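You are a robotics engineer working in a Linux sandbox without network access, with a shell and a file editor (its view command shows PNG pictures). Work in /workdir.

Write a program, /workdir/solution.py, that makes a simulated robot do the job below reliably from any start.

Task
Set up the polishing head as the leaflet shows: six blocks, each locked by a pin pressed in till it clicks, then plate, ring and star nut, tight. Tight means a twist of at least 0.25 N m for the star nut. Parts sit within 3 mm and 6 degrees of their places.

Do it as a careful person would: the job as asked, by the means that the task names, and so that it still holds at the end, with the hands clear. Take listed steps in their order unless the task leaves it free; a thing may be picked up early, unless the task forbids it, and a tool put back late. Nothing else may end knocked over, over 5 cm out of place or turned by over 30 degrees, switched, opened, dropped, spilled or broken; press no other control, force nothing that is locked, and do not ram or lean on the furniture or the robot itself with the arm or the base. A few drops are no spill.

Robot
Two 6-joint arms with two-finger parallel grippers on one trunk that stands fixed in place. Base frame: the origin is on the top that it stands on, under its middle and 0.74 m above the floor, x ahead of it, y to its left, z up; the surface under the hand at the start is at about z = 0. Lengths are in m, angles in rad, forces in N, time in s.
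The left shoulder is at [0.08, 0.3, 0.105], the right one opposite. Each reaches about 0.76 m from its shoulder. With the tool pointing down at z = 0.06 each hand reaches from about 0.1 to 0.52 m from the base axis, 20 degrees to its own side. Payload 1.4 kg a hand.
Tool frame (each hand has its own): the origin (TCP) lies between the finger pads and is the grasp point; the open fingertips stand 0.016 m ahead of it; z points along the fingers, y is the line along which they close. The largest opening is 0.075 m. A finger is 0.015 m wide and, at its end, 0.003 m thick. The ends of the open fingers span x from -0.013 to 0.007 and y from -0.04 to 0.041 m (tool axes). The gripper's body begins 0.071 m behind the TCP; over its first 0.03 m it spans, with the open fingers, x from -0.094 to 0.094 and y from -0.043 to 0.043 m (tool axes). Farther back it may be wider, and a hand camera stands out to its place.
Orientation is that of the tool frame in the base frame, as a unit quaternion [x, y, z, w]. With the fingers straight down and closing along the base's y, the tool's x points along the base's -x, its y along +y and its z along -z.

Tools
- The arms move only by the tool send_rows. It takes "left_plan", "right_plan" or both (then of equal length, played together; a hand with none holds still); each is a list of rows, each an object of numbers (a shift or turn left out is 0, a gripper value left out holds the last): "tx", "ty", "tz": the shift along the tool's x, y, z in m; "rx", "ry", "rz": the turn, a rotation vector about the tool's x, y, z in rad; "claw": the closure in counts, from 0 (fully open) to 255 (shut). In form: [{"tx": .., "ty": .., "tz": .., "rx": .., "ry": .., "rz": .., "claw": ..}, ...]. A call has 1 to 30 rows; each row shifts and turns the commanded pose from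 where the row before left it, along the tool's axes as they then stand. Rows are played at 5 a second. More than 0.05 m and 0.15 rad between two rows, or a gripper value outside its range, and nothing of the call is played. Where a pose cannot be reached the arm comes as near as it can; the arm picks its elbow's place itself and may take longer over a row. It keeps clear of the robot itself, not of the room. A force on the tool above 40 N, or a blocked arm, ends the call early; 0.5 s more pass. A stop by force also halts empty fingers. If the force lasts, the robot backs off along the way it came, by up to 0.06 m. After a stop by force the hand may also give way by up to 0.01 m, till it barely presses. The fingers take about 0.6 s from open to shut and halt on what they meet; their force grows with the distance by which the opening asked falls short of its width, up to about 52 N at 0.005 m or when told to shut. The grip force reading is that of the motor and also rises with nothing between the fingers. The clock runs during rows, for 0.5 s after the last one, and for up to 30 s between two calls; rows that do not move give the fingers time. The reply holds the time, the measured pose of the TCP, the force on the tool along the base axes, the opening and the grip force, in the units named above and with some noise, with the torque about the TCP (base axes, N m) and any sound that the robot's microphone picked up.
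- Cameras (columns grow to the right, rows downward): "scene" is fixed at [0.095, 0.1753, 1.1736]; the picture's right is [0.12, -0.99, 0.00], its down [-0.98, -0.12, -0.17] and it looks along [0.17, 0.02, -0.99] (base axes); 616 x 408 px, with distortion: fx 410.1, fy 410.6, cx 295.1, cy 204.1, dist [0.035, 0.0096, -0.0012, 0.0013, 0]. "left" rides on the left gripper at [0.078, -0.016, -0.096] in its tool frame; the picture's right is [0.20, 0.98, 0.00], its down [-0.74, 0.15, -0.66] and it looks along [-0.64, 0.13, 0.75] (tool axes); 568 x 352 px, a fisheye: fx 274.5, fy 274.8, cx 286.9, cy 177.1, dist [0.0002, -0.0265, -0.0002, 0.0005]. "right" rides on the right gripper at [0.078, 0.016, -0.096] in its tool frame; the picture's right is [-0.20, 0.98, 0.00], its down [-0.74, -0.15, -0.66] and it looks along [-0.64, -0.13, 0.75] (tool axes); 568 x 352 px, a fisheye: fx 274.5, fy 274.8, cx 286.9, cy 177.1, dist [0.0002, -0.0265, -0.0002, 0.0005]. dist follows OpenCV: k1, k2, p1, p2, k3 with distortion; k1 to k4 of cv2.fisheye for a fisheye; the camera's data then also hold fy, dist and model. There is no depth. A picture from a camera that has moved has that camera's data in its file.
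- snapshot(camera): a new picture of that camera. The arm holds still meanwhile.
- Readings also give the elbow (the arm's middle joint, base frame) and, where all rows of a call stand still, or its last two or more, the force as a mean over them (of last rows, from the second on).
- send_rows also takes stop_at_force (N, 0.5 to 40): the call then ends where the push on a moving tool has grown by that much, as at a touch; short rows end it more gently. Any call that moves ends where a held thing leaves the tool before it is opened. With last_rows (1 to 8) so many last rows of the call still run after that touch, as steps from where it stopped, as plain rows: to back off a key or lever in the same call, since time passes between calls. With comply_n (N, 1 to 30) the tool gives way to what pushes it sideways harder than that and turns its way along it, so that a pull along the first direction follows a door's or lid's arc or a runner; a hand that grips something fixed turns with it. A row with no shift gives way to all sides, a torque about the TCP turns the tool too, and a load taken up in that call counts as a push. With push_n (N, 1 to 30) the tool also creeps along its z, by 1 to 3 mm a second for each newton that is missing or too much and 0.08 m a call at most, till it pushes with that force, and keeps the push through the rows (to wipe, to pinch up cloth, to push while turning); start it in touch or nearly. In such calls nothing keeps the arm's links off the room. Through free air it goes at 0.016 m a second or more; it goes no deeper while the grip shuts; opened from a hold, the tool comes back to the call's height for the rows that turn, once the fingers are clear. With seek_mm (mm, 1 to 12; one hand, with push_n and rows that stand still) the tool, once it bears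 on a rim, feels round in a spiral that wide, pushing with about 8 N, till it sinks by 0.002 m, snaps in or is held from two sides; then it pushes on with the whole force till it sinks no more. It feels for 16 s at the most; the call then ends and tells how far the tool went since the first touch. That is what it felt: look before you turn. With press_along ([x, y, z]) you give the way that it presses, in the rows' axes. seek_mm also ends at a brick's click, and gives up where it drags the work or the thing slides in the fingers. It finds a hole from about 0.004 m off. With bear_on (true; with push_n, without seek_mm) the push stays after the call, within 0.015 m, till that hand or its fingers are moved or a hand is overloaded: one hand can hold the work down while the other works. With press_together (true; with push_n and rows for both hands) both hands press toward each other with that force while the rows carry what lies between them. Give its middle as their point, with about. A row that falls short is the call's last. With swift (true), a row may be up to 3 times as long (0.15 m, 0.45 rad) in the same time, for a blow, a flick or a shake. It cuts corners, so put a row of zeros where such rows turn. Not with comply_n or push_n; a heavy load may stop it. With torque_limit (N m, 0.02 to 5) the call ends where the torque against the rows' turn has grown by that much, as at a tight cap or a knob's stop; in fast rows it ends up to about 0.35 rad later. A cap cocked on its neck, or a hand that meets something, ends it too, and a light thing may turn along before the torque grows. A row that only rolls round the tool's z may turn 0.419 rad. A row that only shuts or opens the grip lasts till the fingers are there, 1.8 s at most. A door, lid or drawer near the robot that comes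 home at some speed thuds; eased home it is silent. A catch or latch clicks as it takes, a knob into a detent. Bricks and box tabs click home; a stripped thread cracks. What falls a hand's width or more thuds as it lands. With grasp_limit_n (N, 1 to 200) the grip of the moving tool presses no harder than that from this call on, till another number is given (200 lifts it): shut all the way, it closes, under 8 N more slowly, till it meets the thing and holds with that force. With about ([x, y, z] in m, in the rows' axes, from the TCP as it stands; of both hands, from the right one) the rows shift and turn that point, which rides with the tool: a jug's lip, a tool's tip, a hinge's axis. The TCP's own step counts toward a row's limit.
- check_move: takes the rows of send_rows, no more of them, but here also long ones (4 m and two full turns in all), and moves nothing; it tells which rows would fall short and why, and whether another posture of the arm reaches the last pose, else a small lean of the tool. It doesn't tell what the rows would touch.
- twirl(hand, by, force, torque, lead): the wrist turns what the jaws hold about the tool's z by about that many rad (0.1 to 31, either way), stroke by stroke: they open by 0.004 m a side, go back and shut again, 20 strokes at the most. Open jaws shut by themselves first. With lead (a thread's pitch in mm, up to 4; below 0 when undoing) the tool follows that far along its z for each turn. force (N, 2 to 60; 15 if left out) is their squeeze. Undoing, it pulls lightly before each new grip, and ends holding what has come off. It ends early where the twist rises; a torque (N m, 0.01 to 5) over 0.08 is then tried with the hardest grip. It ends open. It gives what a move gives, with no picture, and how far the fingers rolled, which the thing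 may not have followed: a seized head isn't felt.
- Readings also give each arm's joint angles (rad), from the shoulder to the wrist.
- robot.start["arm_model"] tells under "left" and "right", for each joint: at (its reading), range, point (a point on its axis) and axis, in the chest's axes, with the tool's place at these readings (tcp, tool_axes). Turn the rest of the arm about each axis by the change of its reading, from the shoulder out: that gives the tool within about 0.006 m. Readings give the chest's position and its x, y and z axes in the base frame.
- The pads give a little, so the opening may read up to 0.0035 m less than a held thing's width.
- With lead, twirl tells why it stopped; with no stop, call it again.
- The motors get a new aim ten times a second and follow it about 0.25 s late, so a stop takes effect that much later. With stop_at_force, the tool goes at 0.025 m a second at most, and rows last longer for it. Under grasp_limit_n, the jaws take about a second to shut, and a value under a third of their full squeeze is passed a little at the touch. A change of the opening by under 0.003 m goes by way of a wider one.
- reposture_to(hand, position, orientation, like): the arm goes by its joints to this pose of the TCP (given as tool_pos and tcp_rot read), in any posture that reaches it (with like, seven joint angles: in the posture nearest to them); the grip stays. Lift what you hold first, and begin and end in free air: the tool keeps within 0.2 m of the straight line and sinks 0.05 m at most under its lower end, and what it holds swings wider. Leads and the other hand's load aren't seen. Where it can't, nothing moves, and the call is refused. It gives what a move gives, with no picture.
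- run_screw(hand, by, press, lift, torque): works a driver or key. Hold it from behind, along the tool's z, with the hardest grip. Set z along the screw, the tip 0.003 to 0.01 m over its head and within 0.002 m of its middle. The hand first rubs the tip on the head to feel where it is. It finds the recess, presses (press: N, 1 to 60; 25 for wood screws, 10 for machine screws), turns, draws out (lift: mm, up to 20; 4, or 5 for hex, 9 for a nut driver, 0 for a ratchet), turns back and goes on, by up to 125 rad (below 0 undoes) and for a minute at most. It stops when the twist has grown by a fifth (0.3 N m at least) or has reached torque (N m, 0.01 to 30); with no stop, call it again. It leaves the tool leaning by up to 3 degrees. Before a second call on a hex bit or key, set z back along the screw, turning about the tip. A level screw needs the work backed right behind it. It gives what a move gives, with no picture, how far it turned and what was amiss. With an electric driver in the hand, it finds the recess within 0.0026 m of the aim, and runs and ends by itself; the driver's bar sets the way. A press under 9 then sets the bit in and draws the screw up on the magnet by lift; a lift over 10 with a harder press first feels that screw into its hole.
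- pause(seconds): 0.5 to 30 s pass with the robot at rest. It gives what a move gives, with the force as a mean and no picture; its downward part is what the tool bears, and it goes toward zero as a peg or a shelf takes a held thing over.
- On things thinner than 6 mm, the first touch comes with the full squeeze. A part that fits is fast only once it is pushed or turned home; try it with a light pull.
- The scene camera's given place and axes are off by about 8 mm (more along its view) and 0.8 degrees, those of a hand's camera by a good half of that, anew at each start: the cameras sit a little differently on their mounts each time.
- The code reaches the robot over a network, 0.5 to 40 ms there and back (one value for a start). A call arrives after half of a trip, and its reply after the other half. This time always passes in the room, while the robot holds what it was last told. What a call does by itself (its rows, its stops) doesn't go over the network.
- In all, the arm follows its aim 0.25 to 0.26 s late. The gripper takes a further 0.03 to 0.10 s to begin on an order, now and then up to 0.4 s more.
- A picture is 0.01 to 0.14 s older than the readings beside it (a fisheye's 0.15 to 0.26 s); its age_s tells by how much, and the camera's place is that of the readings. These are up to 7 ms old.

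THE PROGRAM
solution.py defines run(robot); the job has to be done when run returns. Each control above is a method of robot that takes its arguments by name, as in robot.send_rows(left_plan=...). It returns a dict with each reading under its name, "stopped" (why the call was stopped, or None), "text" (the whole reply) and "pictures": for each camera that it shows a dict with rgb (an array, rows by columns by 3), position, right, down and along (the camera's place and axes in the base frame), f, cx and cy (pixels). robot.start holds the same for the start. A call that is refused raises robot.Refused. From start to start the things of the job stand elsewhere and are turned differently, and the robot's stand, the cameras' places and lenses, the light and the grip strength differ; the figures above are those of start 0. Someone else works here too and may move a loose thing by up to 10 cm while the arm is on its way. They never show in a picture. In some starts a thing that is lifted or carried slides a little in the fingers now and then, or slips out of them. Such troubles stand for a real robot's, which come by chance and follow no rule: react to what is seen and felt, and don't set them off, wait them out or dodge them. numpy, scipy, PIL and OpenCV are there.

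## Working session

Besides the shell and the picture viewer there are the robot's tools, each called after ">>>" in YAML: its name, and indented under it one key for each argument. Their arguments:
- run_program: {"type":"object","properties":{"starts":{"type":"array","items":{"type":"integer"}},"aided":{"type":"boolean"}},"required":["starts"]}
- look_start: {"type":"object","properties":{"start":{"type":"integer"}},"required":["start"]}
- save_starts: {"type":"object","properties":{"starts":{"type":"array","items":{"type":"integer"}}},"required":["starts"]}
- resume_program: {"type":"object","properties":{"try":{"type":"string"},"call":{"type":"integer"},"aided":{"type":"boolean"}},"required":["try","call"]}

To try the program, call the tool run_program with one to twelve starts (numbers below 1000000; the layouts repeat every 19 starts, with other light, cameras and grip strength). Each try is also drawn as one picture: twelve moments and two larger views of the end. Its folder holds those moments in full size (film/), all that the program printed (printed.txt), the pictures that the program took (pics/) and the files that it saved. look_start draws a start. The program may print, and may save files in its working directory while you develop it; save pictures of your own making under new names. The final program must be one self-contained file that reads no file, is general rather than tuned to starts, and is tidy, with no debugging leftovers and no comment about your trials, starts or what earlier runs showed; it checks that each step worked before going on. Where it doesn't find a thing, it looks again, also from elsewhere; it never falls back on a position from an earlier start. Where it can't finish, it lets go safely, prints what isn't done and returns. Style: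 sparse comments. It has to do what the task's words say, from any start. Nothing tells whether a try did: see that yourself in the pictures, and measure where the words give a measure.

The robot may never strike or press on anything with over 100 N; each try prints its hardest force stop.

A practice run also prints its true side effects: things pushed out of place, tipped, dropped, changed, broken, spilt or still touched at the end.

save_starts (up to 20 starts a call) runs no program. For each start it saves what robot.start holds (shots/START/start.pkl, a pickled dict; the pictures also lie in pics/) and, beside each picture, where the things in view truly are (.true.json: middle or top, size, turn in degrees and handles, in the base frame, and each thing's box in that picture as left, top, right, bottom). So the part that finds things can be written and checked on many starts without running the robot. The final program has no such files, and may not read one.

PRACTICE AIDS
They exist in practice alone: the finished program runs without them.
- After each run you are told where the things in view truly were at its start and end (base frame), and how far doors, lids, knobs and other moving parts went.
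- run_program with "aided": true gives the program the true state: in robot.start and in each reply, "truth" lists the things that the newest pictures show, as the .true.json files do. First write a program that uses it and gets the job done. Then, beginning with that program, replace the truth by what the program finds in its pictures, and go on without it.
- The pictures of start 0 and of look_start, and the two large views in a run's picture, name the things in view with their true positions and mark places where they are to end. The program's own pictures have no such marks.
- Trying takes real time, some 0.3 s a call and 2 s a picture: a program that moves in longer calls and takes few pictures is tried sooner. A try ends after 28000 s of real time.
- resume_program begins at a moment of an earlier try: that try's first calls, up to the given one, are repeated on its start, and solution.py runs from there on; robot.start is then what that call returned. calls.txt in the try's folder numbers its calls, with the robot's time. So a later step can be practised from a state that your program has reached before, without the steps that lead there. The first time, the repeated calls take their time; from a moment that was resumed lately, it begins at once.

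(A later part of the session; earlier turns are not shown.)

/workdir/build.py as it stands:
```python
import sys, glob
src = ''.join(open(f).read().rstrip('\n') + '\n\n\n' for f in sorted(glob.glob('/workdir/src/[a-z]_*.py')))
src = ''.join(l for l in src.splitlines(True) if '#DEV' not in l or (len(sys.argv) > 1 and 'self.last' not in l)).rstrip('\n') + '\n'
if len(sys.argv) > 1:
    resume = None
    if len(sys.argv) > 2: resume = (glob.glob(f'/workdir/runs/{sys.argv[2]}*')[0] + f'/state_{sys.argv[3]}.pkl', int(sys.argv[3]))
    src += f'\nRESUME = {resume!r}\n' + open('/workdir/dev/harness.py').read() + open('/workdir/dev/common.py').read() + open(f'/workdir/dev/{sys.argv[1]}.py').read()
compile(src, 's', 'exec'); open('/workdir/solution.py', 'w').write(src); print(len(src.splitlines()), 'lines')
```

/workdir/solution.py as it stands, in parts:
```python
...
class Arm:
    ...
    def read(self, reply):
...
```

```bash
cd /workdir && python3 build.py && wc -l solution.py && awk 'length>125{print FILENAME": "FNR": "length}' solution.py; grep -n "DEV\|open(\|pickle\|truth" solution.py; python3 -c "import ast;ast.parse(open('solution.py').read())"
```

```text
1953 lines
1953 solution.py
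solution.py: 1909: 141
```

```bash
cd /workdir && sed -n 1,700p solution.py
```

```text
"""Sets up the polishing head: six blocks, six lock pins, clamp plate, water ring and star nut."""
import contextlib
import functools
import itertools
from types import SimpleNamespace

import cv2
import numpy as np
from scipy.optimize import least_squares, linear_sum_assignment
from scipy.spatial import ConvexHull
from scipy.spatial.transform import Rotation

MM = 0.001
DEG = np.pi / 180
UP = np.array([0.0, 0.0, 1.0])
DOWN = np.diag([-1.0, 1.0, -1.0])


# ---------------------------------------------------------------- poses

def rx(a):
    c, s = np.cos(a), np.sin(a)
    return np.array([[1, 0, 0], [0, c, -s], [0, s, c]])


def ry(a):
    c, s = np.cos(a), np.sin(a)
    return np.array([[c, 0, s], [0, 1, 0], [-s, 0, c]])


def rz(a):
    c, s = np.cos(a), np.sin(a)
    return np.array([[c, -s, 0], [s, c, 0], [0, 0, 1]])


def rot(v):
    return cv2.Rodrigues(np.array(v, float))[0]


def rotvec(R):
    s = np.array([R[2, 1] - R[1, 2], R[0, 2] - R[2, 0], R[1, 0] - R[0, 1]]) / 2
    sine, cosine = np.linalg.norm(s), (np.trace(R) - 1) / 2
    if cosine < -0.9:
        return Rotation.from_matrix(R).as_rotvec()
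    return s * (np.arctan2(sine, cosine) / sine if sine > 1e-12 else 1.0)


def frame(R, p):
    T = np.eye(4)
    T[:3, :3], T[:3, 3] = R, p
    return T


def shift(x=0.0, y=0.0, z=0.0):
    return frame(np.eye(3), [x, y, z])


def upright(p, yaw=0.0):
    return frame(rz(yaw), p)


def inv(T):
    return frame(T[:3, :3].T, -T[:3, :3].T @ T[:3, 3])


def apply(T, X):
    return np.asarray(X) @ T[:3, :3].T + T[:3, 3]


def twist(x):
    return frame(rot(x[3:]), x[:3])


def untwist(T):
    return np.r_[T[:3, 3], rotvec(T[:3, :3])]


def adjoint(T):
    R, A = T[:3, :3], np.zeros((6, 6))
    A[:3, :3], A[3:, 3:], A[:3, 3:] = R, R, np.cross(T[:3, 3], R.T).T
    return A


def between(A, B, share):
    return frame(A[:3, :3] @ rot(share * rotvec(A[:3, :3].T @ B[:3, :3])), A[:3, 3] + share * (B[:3, 3] - A[:3, 3]))


def unit(v):
    return v / (np.linalg.norm(v, axis=-1, keepdims=True) + 1e-12)


def wrap(a, period=2 * np.pi):
    return (a + period / 2) % period - period / 2


def yaw_of(T):
    return np.arctan2(T[1, 0] - T[0, 1], T[0, 0] + T[1, 1])


def lean_of(T):
    return np.arccos(np.clip(T[2, 2], -1, 1))


def apart(A, B):
    return np.linalg.norm(A[:2, 3] - B[:2, 3])


def tool(p, yaw, tilt=0.0, roll=0.0):
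    """Tool pose with the fingers down, the camera looking along yaw and the fingers swung ahead by tilt."""
    return frame(rz(yaw) @ rx(roll) @ ry(-tilt) @ DOWN, p)


# ---------------------------------------------------------------- arm kinematics

SIDE = {'left': 1.0, 'right': -1.0}
UPPER_ARM, FOREARM, WRIST_DROP, ELBOW_BEND = 0.264, 0.2522, 0.074, 0.2403
WRIST_TO_TCP = np.array([0.044, 0.0, 0.1662])
LOW = np.array([-2.58, -1.53, 0.035, -1.535, -1.535, -2.059])
HIGH = np.array([2.58, 2.05, 3.05, 1.535, 1.535, 2.059])


def arm_base(hand):
    return np.array([0.06, 0.3 * SIDE[hand], 0.105])


def chain(q, hand):
    """Shoulder, elbow, forearm end, wrist centre and the tool pose."""
    A = rz(q[0])
    shoulder = arm_base(hand) + 0.02 * A[:, 0]
    elbow = shoulder + UPPER_ARM * A @ ry(q[1])[:, 2]
    end = elbow + FOREARM * A @ ry(q[1] + q[2] - ELBOW_BEND)[:, 2]
    A = A @ ry(q[1] + q[2] + q[3] - np.pi)
    wrist = end - WRIST_DROP * A[:, 2]
    R = A @ rx(q[4]) @ rz(q[5]) @ DOWN
    return shoulder, elbow, end, wrist, frame(R, wrist + R @ WRIST_TO_TCP)


def fk(q, hand):
    return chain(q, hand)[4]


def joint_twists(q, hand):
    """How the tool moves in its own frame for each joint's turn."""
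    back = inv(fk(q, hand))
    return np.array([untwist(back @ fk(q + step, hand)) for step in 1e-5 * np.eye(6)]).T / 1e-5


def ik(T, hand):
    """Joint angles for a tool pose or a stack of them; not a number where there are none."""
    R = T[..., :3, :3]
    x, y, z = np.moveaxis(T[..., :3, 3] - R @ WRIST_TO_TCP - arm_base(hand), -1, 0)
    pan = np.arctan2(y, x)
    c, s = np.cos(pan), np.sin(pan)
    across = c[..., None] * R[..., 1, :] - s[..., None] * R[..., 0, :]
    pitch = np.arctan2(-c * R[..., 0, 2] - s * R[..., 1, 2], -R[..., 2, 2])
    x, z = np.hypot(x, y) - 0.02 + WRIST_DROP * np.sin(pitch), z + WRIST_DROP * np.cos(pitch)
    c = (x * x + z * z - UPPER_ARM ** 2 - FOREARM ** 2) / (2 * UPPER_ARM * FOREARM)
    bend = np.arccos(np.where(abs(c) > 1, np.nan, c))
    lift = np.arctan2(x, z) - np.arctan2(FOREARM * np.sin(bend), UPPER_ARM + FOREARM * c)
    elbow = bend + ELBOW_BEND
    return np.stack([pan, lift, elbow, pitch + np.pi - lift - elbow, np.arcsin(np.clip(across[..., 2], -1, 1)),
                     np.arctan2(-across[..., 0], across[..., 1])], -1)


# ---------------------------------------------------------------- pictures

# Weights on red, green and blue that are high inside a surface of that finish and low around it.
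FINISH = {
    'blue': (-1.0, 0.0, 1.0), 'steel': (1.0, 0.0, -1.0), 'red': (1.0, -0.8, -0.2), 'yellow': (0.5, 0.4, -0.9),
    'amber': (0.1, 0.8, -1.0), 'black': (-0.45, -0.45, 0.0), 'peg': (-0.5, -0.4, 0.9), 'any': (0.0, 0.0, 0.0),
}


class View:
    """One picture with its lens; points are given in the camera's frame."""

    def __init__(self, picture):
        self.rgb = np.asarray(picture['rgb'], np.float32)[..., :3]
        self.h, self.w = self.rgb.shape[:2]
        U, _, V = np.linalg.svd(np.c_[picture['right'], picture['down'], picture['along']])
        self.given = frame(U @ V, picture['position'])
        self.f = np.array([picture['f'], picture.get('fy', picture['f'])], float)
        self.c = np.array([picture['cx'], picture['cy']], float)
        self.k = np.r_[np.asarray(picture.get('dist', ()), float), np.zeros(5)]
        self.fisheye = picture.get('model') == 'fisheye'

    def project(self, X):
        k = self.k
        if self.fisheye:
            r = np.hypot(X[:, 0], X[:, 1]) + 1e-12
            t = np.arctan2(r, X[:, 2])
            u = t * t
            return X[:, :2] * (t * (1 + u * (k[0] + u * (k[1] + u * (k[2] + u * k[3])))) / r)[:, None] * self.f + self.c
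        x, y = (X[:, :2] / np.maximum(X[:, 2:], 0.02)).T
        u = x * x + y * y
        g = 1 + u * (k[0] + u * (k[1] + u * k[4]))
        return np.c_[x * g + 2 * k[2] * x * y + k[3] * (u + 2 * x * x),
                     y * g + 2 * k[3] * x * y + k[2] * (u + 2 * y * y)] * self.f + self.c

    def rays(self, uv):
        uv = np.asarray(uv, float).reshape(-1, 2)
        m, k = (uv - self.c) / self.f, self.k
        if self.fisheye:
            d = np.linalg.norm(m, axis=1) + 1e-12
            t = d
            for _ in range(8):
                u = t * t
                t = d / (1 + u * (k[0] + u * (k[1] + u * (k[2] + u * k[3]))))
            return np.c_[m * (np.sin(t) / d)[:, None], np.cos(t)]
        X = np.c_[m, np.ones(len(m))]
        for _ in range(6):
            X[:, :2] += (uv - self.project(X)) / self.f
        return unit(X)

    def shows(self, X, border=4):
        uv = self.project(X)
        inside = (uv > border).all(1) & (uv < [self.w - 1 - border, self.h - 1 - border]).all(1)
        return inside & (unit(X)[:, 2] > 0.5)

    def colours(self, uv):
        flat = uv.reshape(-1, uv.shape[-2], 2).astype(np.float32)
        out = cv2.remap(self.rgb, flat[..., 0], flat[..., 1], cv2.INTER_CUBIC, borderMode=cv2.BORDER_REPLICATE)
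        return out.reshape(uv.shape[:-1] + (3,))

    def find_edges(self, uv, normal, weights, reach):
        """Offset along each normal to where the weighted colour falls most steeply, and that fall."""
        s = np.arange(-reach - 1.5, reach + 1.51, 0.5)
        along = np.c_[-normal[:, 1], normal[:, 0]][:, None]
        at = uv[:, None] + s[None, :, None] * normal[:, None]
        profile = sum(self.colours(at + k * along) for k in (-1, 0, 1)) / 3
        change, s = profile[:, :-3] - profile[:, 3:], (s[:-3] + s[3:]) / 2
        fall = np.where(weights.any(1)[:, None], np.einsum('ijk,ik->ij', change, weights), np.linalg.norm(change, axis=2))
        a, b, c = fall[:, :-2], fall[:, 1:-1], fall[:, 2:]
        merit = b * ((b >= a) & (b > c)) * np.exp(-0.5 * (s[1:-1] / (reach + 0.5)) ** 2)
        k, i = np.arange(len(uv)), merit.argmax(1)
        a, b, c = a[k, i], b[k, i], c[k, i]
        return s[i + 1] + np.clip(0.25 * (a - c) / np.minimum(a - 2 * b + c, -1e-6), -0.25, 0.25), b * (merit[k, i] > 0)


class Piece:
    """A convex solid. Its outline is matched where it lies at or above the height `above`."""

    def __init__(self, points, finish=None, above=-1.0, hole=False):
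        self.points, self.finish, self.above, self.hole = np.asarray(points, float), finish, above, hole
        self.planes = np.unique(ConvexHull(self.points).equations.round(7), axis=0)
        self.low, self.high = self.points.min(0)[:, None], self.points.max(0)[:, None]
        self.centre = (self.low + self.high)[:, 0] / 2
        self.radius = np.linalg.norm(self.points - self.centre, axis=1).max()

    def faces(self, eye):
        """A bore shows only from above, and a pin's peg only against its flange."""
        return eye[2] > self.centre[2] + 0.02 if self.hole else self.finish != 'peg' or unit(eye)[2] < -0.7

    def outline(self, eye, spacing):
        """Points on the outline seen from the eye, with their tangents and outward directions."""
        n = self.planes[np.argmax(self.planes[:, :3] @ eye + self.planes[:, 3]), :3]
        d = self.points - eye
        a = unit(np.cross(n, [0.36, 0.48, 0.8]))
        flat = d / np.maximum(-d @ n, 1e-4)[:, None] @ np.c_[a, np.cross(n, a)]
        i = cv2.convexHull(((flat - flat.mean(0)) * 1000).astype(np.float32), returnPoints=False)[:, 0]
        j = np.roll(i, -1)
        arc = np.linalg.norm(unit(d[j]) - unit(d[i]), axis=1) + 1e-9
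        ends = np.cumsum(arc)
        s = np.arange(spacing / 2, ends[-1], spacing)
        k = np.searchsorted(ends, s)
        left = (ends[k] - s) / arc[k]
        out = unit(np.cross(d[i], d[j]))
        out *= -np.sign(out @ (self.points.mean(0) - eye))[:, None]
        corners = ends[(out * np.roll(out, -1, 0)).sum(1) < 0.75]
        smooth = (abs(wrap(s[:, None] - corners, ends[-1])) > 0.006).all(1)
        X = self.points[i[k]] * left[:, None] + self.points[j[k]] * (1 - left[:, None])
        keep = smooth & (X[:, 2] >= self.above - 1e-6)
        return X[keep], unit(self.points[j[k]] - self.points[i[k]])[keep], out[k][keep]

    def entry(self, eye, directions):
        """Distance from the eye at which each ray enters the solid, infinite for a miss."""
        to = self.centre - eye
        along = directions @ to
        near = np.flatnonzero((to @ to - along ** 2 < self.radius ** 2) & (along > -self.radius))
        t = np.full(len(directions), np.inf)
        if len(near):
            slope = directions[near] @ self.planes[:, :3].T
            hit = -(self.planes[:, :3] @ eye + self.planes[:, 3]) / np.where(abs(slope) < 1e-9, 1e-9, slope)
            enter = np.where(slope < 0, hit, 0).max(1)
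            t[near] = np.where(enter < np.where(slope >= 0, hit, np.inf).min(1), enter, np.inf)
        return t

    def gap(self, X):
        """Lower bound of the distance from points to the solid, negative inside."""
        return (X @ self.planes[:, :3].T + self.planes[:, 3]).max(1)


def placed(pieces, T):
    return [(piece, T) for piece in pieces]


def edge_samples(view, T, pieces, scene, spacing=3.0, clearance=2.5):
    """Outline points of the pieces at pose T that are in view and hidden by nothing in the scene."""
    eye = inv(T)[:3, 3]
    shown = [piece for piece in pieces if piece.finish and piece.faces(eye)]
    parts = [piece.outline(eye, spacing / view.f[0]) for piece in shown]
    X, tangent, out = (np.vstack(column) for column in zip(*parts))
    owner = np.concatenate([np.full(len(part[0]), k) for k, part in enumerate(parts)])
    Y = apply(T, X)
    ok = view.shows(Y)
    X, Y, tangent, out, owner = X[ok], Y[ok], tangent[ok] @ T[:3, :3].T, out[ok] @ T[:3, :3].T, owner[ok]
    n, depth = len(X), np.linalg.norm(Y, axis=1)
    rays = np.vstack([unit(unit(Y) + k * clearance / view.f[0] * out) for k in (-1, 1)])
    finish = np.array([piece.finish for piece in shown])[owner]
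    hole = np.array([piece.hole for piece in shown])[owner]
    ok = np.ones(n, bool)
    for piece, P in placed(pieces, T) + scene:
        if piece.hole:
            continue
        t = piece.entry(inv(P)[:3, 3], rays @ P[:3, :3])
        other = owner != (shown.index(piece) if P is T and piece in shown else -1)
        front = np.minimum(t[:n], t[n:]) < depth * (1 - 0.02 * hole) - 2.5 * MM
        blends = (finish == piece.finish) | ((finish == 'steel') & (piece.finish != 'blue'))
        ok &= ~(other & (front | (blends & np.isfinite(t[n:]) & ~hole)))
    Y, tangent, out = Y[ok], tangent[ok], out[ok]
    uv = view.project(Y)
    step = unit(view.project(Y + 1e-4 * tangent) - uv)
    normal = np.c_[-step[:, 1], step[:, 0]]
    normal *= np.sign((normal * (view.project(Y + 1e-4 * out) - uv)).sum(1))[:, None]
    return SimpleNamespace(X=X[ok], uv=uv, normal=normal, tangent=tangent, out=out, finish=finish[ok])


def match_edges(view, samples, reach, least=7.0):
    """Model points that found an edge, and the planes through the camera on which these edges lie."""
    if len(samples.X) == 0:
        return np.zeros(0, bool), np.zeros((0, 3))
    weights = np.array([FINISH[name] for name in samples.finish])
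    offset, fall = view.find_edges(samples.uv, samples.normal, weights, reach)
    planes = unit(np.cross(view.rays(samples.uv + offset[:, None] * samples.normal), samples.tangent))
    planes *= np.sign((planes * samples.out).sum(1))[:, None]
    return fall > least, planes


def fit_pose(view, pieces, T0, spread, scene=(), reaches=(6, 3, 2), start=None):
    """Pose in the camera's frame that lays the outlines on the picture's edges.

    spread: what the guess T0 may be off by, as six deviations or a covariance in the thing's own frame."""
    spread = np.asarray(spread, float)
    W = np.diag(spread ** -2.0) if spread.ndim == 1 else np.linalg.inv(spread)
    T = T0 if start is None else start
    for reach in reaches:
        samples = edge_samples(view, T, pieces, list(scene), 3.0 if reach < 8 else 5.0)
        found, planes = match_edges(view, samples, reach)
        if found.sum() < 8:
            return SimpleNamespace(T=T0, share=0.0, count=0, seen=len(found), info=np.zeros((6, 6)), strain=0.0)
        X, planes, scale = samples.X[found], planes[found], max(0.45, reach / 3.5)
        for step in range(5):
            Y = apply(T, X)
            gain = view.f[0] / np.linalg.norm(Y, axis=1)
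            r = (planes * Y).sum(1) * gain
            local = planes @ T[:3, :3]
            J = np.c_[local, np.cross(X, local)] * gain[:, None]
            soft = scale * (2 if step < 2 else 1)
            w = 0.25 / scale ** 2 / (1 + (r / soft) ** 2) ** 1.5
            info = J.T @ (J * w[:, None])
            T = T @ twist(-np.linalg.solve(info + W, J.T @ (w * r) + W @ untwist(inv(T0) @ T)))
    good = abs(r) < 0.9
    off = untwist(inv(T0) @ T)
    return SimpleNamespace(T=T, share=good.sum() / len(found), count=int(good.sum()), seen=len(found), info=info,
                           strain=float(np.sqrt(off @ W @ off)))


# ---------------------------------------------------------------- shapes (given in mm)

DISC_TOP, DISC_RADIUS, SLOT_RADIUS, SOCKET_RADIUS = 31.5 * MM, 143 * MM, 82 * MM, 129.74 * MM
SOCKET_TOP, STUD_TOP, PEG_LENGTH = 11.26 * MM, 47.3 * MM, 9.07 * MM
HOLDER_HALF, PIN_IN_HOLDER = np.array([75, 46]) * MM, 4.7 * MM
# On the table a pin stands on its peg, leans on peg and flange, lies on flange and knob, or is upended on its knob.
STANDING, LEANING, LYING, UPENDED = (frame(ry(lean * DEG), [0, 0, height * MM])
                                     for lean, height in ((0, 0), (42.2, 2.35), (102.5, 15.7), (180, 33.5)))


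def turned(profile, sides=32, at=(0, 0)):
    a = np.arange(sides) * 2 * np.pi / sides
    return np.vstack([np.c_[at[0] + r * np.cos(a), at[1] + r * np.sin(a), np.full(sides, z)] for r, z in profile]) * MM


def wedge(x0, w0, x1, w1, z0, z1):
    return np.array([[x, s * w, z] for x, w in ((x0, w0), (x1, w1)) for s in (-1, 1) for z in (z0, z1)]) * MM


def bore(radius, z, at=(0, 0)):
    return Piece(turned([(radius, z - 0.01), (radius, z)], 24, at), 'black', hole=True)


def head_pieces():
    pieces = [Piece(turned([(143, -10), (143, 0)], 120), 'blue', 0),
              Piece(turned([(43.33, 0), (43.33, 7.41)], 60), 'steel', 7.41 * MM),
              Piece(turned([(5.9, 0), (5.9, 47.3)], 12))]
    for k in range(6):
        A = upright([0, 0, 0], k * np.pi / 3)
        at = 129.74 * A[:2, 0]
        pieces += [Piece(turned([(9.02, 0), (9.02, 11.26)], 32, at), 'steel', SOCKET_TOP), bore(4.0, 11.26, at)]
        for side in (-1, 1):
            rail = [[x, side * y + w, z] for x, y in ((52.17, 21.18), (117.88, 27.23))
                    for w in (-1.78, 1.78) for z in (0, 8.76)]
            pieces.append(Piece(apply(A, np.array(rail) * MM), 'steel', 8.76 * MM))
    return pieces


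def nut_pieces():
    lobe = [(5.9, 0), (5.9, 15.2), (5.2, 15.9)]
    lobes = [Piece(turned(lobe, 20, 15 * rz(k * np.pi / 3)[:2, 0]), 'black') for k in range(6)]
    return [Piece(turned([(16.05, 0), (16.05, 16)], 48), 'black'), bore(6.27, 16)] + lobes


SHAPES = {
    'head': head_pieces(),
    'block': [Piece(wedge(-38, 17.78, 38, 24.67, 0, 10.24), 'black'),
              Piece(wedge(-27.7, 18.1, 27.7, 21.1, 10.24, 57.25), 'red')],
    'pin': [Piece(turned([(3.5, 0), (3.5, 9.07)], 12), 'peg'),
            Piece(turned([(13.5, 9.07), (13.5, 11.67), (8.93, 14)]), 'yellow'),
            Piece(turned([(8.93, 14), (8.9, 30.7), (8.06, 32.66), (6.1, 33.5)]), 'yellow')],
    'plate': [Piece(turned([(51, 0), (51, 3.5)], 64), 'any'), Piece(turned([(18, 3.5), (18, 16)])), bore(6.45, 16)],
    'ring': [Piece(turned([(19.8, 0), (19.8, 10.9)], 48), 'amber'), bore(6.2, 10.9)],
    'nut': nut_pieces(),
    'holder': [Piece(wedge(-75, 46, 75, 46, 0, 14), 'black')],
}

# One finger, level by level from its tip: z, back edge, inner face and outer face. Its front edge is straight.
FINGER = [(13.4, -3.5, -0.65, 1.95), (6.5, -12.1, -0.25, 3.3), (-3.8, -22.2, 0.35, 4.3),
          (-41, -55.4, 2.5, 19.75), (-71, -94, 2.5, 32)]


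def finger_levels(width, side):
    return np.array([[[x, side * (width / MM / 2 + y), z] for x, y in
                      ((6.3 + z / 64, inner), (6.3 + z / 64, outer), (back, 0.4 * inner + 0.6 * outer), (back, inner))]
                     for z, back, inner, outer in FINGER]) * MM


@functools.cache
def finger_pieces(width):
    pieces = [Piece(wedge(-94, 60, 8, 60, -101, -60))]
    for side in (-1, 1):
        levels = finger_levels(width, side)
        pieces += [Piece(np.vstack(levels[k:k + 2]), 'black', -39 * MM) for k in range(len(levels) - 1)]
    return pieces


def box_points(low, high, spacing):
    axes = [np.linspace(a, b, int((b - a) / spacing) + 2) for a, b in zip(low, high)]
    X = np.array(list(itertools.product(*axes)))
    return X[((X == low) | (X == high)).any(1)] * MM


@functools.cache
def hand_points(hand, width):
    """Points all over the fingers, the gripper's body, its camera and the wrist, in the tool's frame."""
    points = [box_points((-94, -45, -101), (8, 45, -65), 18), box_points((-80, -36, -260), (-8, 36, -101), 40),
              box_points((60, -17, -130), (96, 17, -78), 16) - [0, 16 * MM * SIDE[hand], 0]]
    for side in (-1, 1):
        levels = finger_levels(width, side)
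        levels[0, :, 2] = 15 * MM
        for low, high in zip(levels, levels[1:]):
            for share in np.linspace(0, 1, int((low[0, 2] - high[0, 2]) / (5 * MM)) + 1, endpoint=False):
                ring = low + share * (high - low)
                points.append(np.linspace(ring[1], ring[2], int((ring[1, 0] - ring[2, 0]) / (10 * MM)) + 2))
                points.append(ring[[0, 3]])
    return np.vstack(points)


@functools.cache
def load_points(kind):
    points = []
    for piece in SHAPES[kind]:
        corners = piece.points[::1 if len(piece.points) < 10 else 3]
        pairs = itertools.combinations(corners, 2) if len(corners) == 8 else []
        points += [corners] + [np.linspace(a, b, 8) for a, b in pairs]
    return np.vstack(points)


# ---------------------------------------------------------------- what is known, and how well

def spread(sideways, height, lean, yaw):
    """Six deviations of a pose from mm and degrees."""
    return np.array([sideways * MM, sideways * MM, height * MM, lean * DEG, lean * DEG, yaw * DEG])


class Estimate:
    """One Kalman filter over the errors of the arms, the cameras and the things."""

    def __init__(self):
        self.P, self.nodes = np.zeros((0, 0)), []

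    def add(self, node, deviations):
        node.estimate, node.span = self, slice(len(self.P), len(self.P) + len(deviations))
        self.P = np.pad(self.P, (0, len(deviations)))
        self.nodes.append(node)
        self.loosen(node.span, deviations)

    def loosen(self, span, deviations, keep=1.0):
        """Keeps that share of these errors and adds new ones, given one by one or as the columns of a matrix."""
        errors = np.diag(deviations) if np.ndim(deviations) == 1 else deviations
        self.P[span] *= keep
        self.P[:, span] *= keep
        self.P[span, span] += errors @ errors.T

    def state(self):
        return self.P.copy(), [dict(vars(node)) for node in self.nodes]

    def restore(self, state):
        self.P = state[0].copy()
        for node, values in zip(self.nodes, state[1]):
            vars(node).update(values)

    def update(self, H, info, pull, certain=True):
        PH = self.P @ H.T
        gain = PH @ np.linalg.inv(np.eye(len(H)) + info @ H @ PH)
        step = gain @ pull
        if certain:
            self.P -= gain @ info @ PH.T
            self.P = (self.P + self.P.T) / 2
        for node in self.nodes:
            node.nudge(step[node.span])


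class Body:
    """Something whose pose is estimated, lying on the table or riding on a parent."""

    place, rest = None, STANDING

    def __init__(self, estimate, T, deviations, parent=None, kind=None):
        self.T, self.parent, self.kind = T, parent, kind
        estimate.add(self, deviations)

    @property
    def fallen(self):
        return lean_of(self.rest) > 20 * DEG

    @property
    def tipped(self):
        """0 if it is about upright, 1 if it lies, 2 if it is upended."""
        return int(lean_of(self.rest) / (70 * DEG))

    @property
    def pose(self):
        return self.T if self.parent is None else self.parent.pose @ self.T

    @property
    def pieces(self):
        return finger_pieces(round(self.parent.width, 4)) if self.kind == 'fingers' else SHAPES[self.kind]

    def carried(self):
        if self.parent is None:
            return np.zeros((6, len(self.estimate.P)))
        return adjoint(inv(self.T)) @ self.parent.jacobian()

    def jacobian(self):
        J = self.carried()
        J[:, self.span] += np.eye(6)
        return J

    def nudge(self, step):
        self.T = self.T @ twist(step)

    def loosen(self, deviations, keep=1.0):
        self.estimate.loosen(self.span, adjoint(inv(self.rest)) * deviations, keep)

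    def put(self, T, deviations, parent=None):
        self.T, self.parent = T, parent
        self.loosen(deviations, keep=0.0)

    def attach(self, parent):
        pose, J, A = self.pose, self.jacobian(), np.eye(len(self.estimate.P))
        self.T, self.parent = pose if parent is None else inv(parent.pose) @ pose, parent
        A[self.span] = J - self.carried()
        self.estimate.P = A @ self.estimate.P @ A.T


# ---------------------------------------------------------------- the arms

OPEN = 0.075
FRICTION = np.array([[-0.28, -0.83, -1.0, -0.75, -0.65, -0.58], [0.28, 0.68, 0.72, 0.62, 0.6, 0.58]]) * DEG
BACKLASH = np.array([0.12, 0.1, 0.1, 0.08, 0.08, 0.06]) * DEG
WEIGHT = {'block': 1.5, 'pin': 0.3, 'plate': 3.0, 'ring': 0.6, 'nut': 0.3}
STIFFNESS = np.array([80.0, 80.0, 80.0, 10.0, 10.0, 10.0])
SHOULDER = np.eye(6)[1]
GEAR_GIVE = 0.06
LOCAL_ERROR, LOCAL_RANGE = 0.25 * DEG, 40 * DEG


class Trouble(Exception):
    """A step could not be done as planned."""


class Blocked(Trouble):
    """The robot did not play a move to its end."""


class Arm:
    """Moves in the joints' own readings. The true joints differ by offsets, sag and a local error, all estimated."""

    def __init__(self, robot, estimate, hand):
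        self.robot, self.hand = robot, hand
        self.errors = np.zeros(16)
        estimate.add(self, np.r_[np.full(6, 2.2 * DEG), np.full(4, 0.03), np.full(6, LOCAL_ERROR)])
        self.q, self.snapped = None, False
        self.read(robot.start)
        self.command, self.aim, self.bearing = self.q, fk(self.q, hand), np.zeros(6)
        self.drag, self.held, self.grip, self.found_at = np.zeros((2, 6)), None, None, None
        reading = frame(Rotation.from_quat(robot.start[hand + '_tcp_rot']).as_matrix(), robot.start[hand + '_tool_pos'])
        mount = inv(reading) @ View(robot.start['pictures'][hand]).given
        self.camera = Body(estimate, mount, spread(4, 4, 0.4, 0.4), self)
        self.fingers = Body(estimate, np.eye(4), np.zeros(6), self, 'fingers')

    def read(self, reply):
        a, s = reply[self.hand + '_joint angles'], SIDE[self.hand]
        q = np.array([-s * a[0], a[1], a[3], a[4], s * (a[5] - np.pi / 2), s * a[6]])
        if self.q is not None:
            self.stray(np.exp(-np.linalg.norm(q - self.q) / LOCAL_RANGE))
        self.q, self.reply = q, reply
        self.width = reply[self.hand + '_grip_width']

    def stray(self, keep):
        """Keeps that share of the local error and allows for a new one."""
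        self.errors = np.r_[self.errors[:10], keep * self.errors[10:]]
        local = slice(self.span.stop - 6, self.span.stop)
        self.estimate.loosen(local, np.full(6, LOCAL_ERROR * np.sqrt(1 - keep ** 2)), keep)

    def error_terms(self, q):
        _, lift, elbow, wrist, sway, _ = np.moveaxis(q, -1, 0)
        forearm = np.sin(lift + elbow - ELBOW_BEND) - 1
        terms = np.broadcast_to(np.c_[np.eye(6), np.zeros((6, 4)), np.eye(6)], q.shape + (16,)).copy()
        for k, sag in enumerate(((np.sin(lift) + forearm) / 2, forearm, -np.sin(lift + elbow + wrist), np.sin(sway))):
            terms[..., 1 + k, 6 + k] = sag
        return terms

    def true_joints(self, q):
        return q + self.error_terms(q) @ self.errors

    def slack(self, q, lag):
        """What the gears give under the torque that lag and gravity put on them."""
        q = self.true_joints(q)
        gravity = np.array([0, -0.055, -0.05, 0.185 * np.sin(q[1:4].sum() - np.pi), 0.113 * np.sin(q[4]), 0])
        return GEAR_GIVE * lag + BACKLASH * (np.tanh((lag + gravity) / (0.15 * DEG)) + [0, 1, 1, 0, 0, 0])

    @property
    def links(self):
        return self.q - self.slack(self.q, self.command - self.q)

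    @property
    def pose(self):
        return fk(self.true_joints(self.links), self.hand)

    @property
    def dropped(self):
        return self.held is not None and self.width < self.grip.width / 2

    def jacobian(self):
        J = np.zeros((6, len(self.estimate.P)))
        J[:, self.span] = joint_twists(self.true_joints(self.q), self.hand) @ self.error_terms(self.q)
        return J

    def nudge(self, step):
        self.errors = self.errors + step

    def joints_for(self, T):
        """The joint readings at which the tool truly has this pose."""
        q = ik(T, self.hand)
        return q - self.error_terms(q) @ self.errors

    def reach(self, T):
        q = self.joints_for(T)
        if np.isnan(q).any():
            raise Trouble(f'the {self.hand} arm cannot reach that far')
        return q

    def outline(self):
        """Points all over the hand and what it holds."""
        points = hand_points(self.hand, round(self.width, 3))
        return np.vstack([points, apply(self.held.T, load_points(self.held.kind))]) if self.held else points

    def call(self, name, **arguments):
        try:
            reply = getattr(self.robot, name)(**arguments)
        except self.robot.Refused as refusal:
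            raise Blocked(f'the {self.hand} arm refused: {refusal}')
        self.read(reply)
        self.snapped |= any('heard' in line and ('snap' in line or 'click' in line) for line in reply['text'].splitlines())
        return reply

    def rows(self, commands):
        rows = []
        for q in commands:
            start, T = self.aim, fk(q, self.hand)
            step = untwist(inv(start) @ T)
            n = int(max(np.linalg.norm(step[:3]) / 0.048, np.linalg.norm(step[3:]) / 0.145)) + 1
            for k in range(1, n + 1):
                step = untwist(inv(self.aim) @ between(start, T, k / n)).round(4)
                self.aim = self.aim @ twist(step)
                rows.append(dict(zip(('tx', 'ty', 'tz', 'rx', 'ry', 'rz'), step.tolist())))
        return rows

    def play(self, commands, check=False, **stops):
        rows = self.rows(commands)
```

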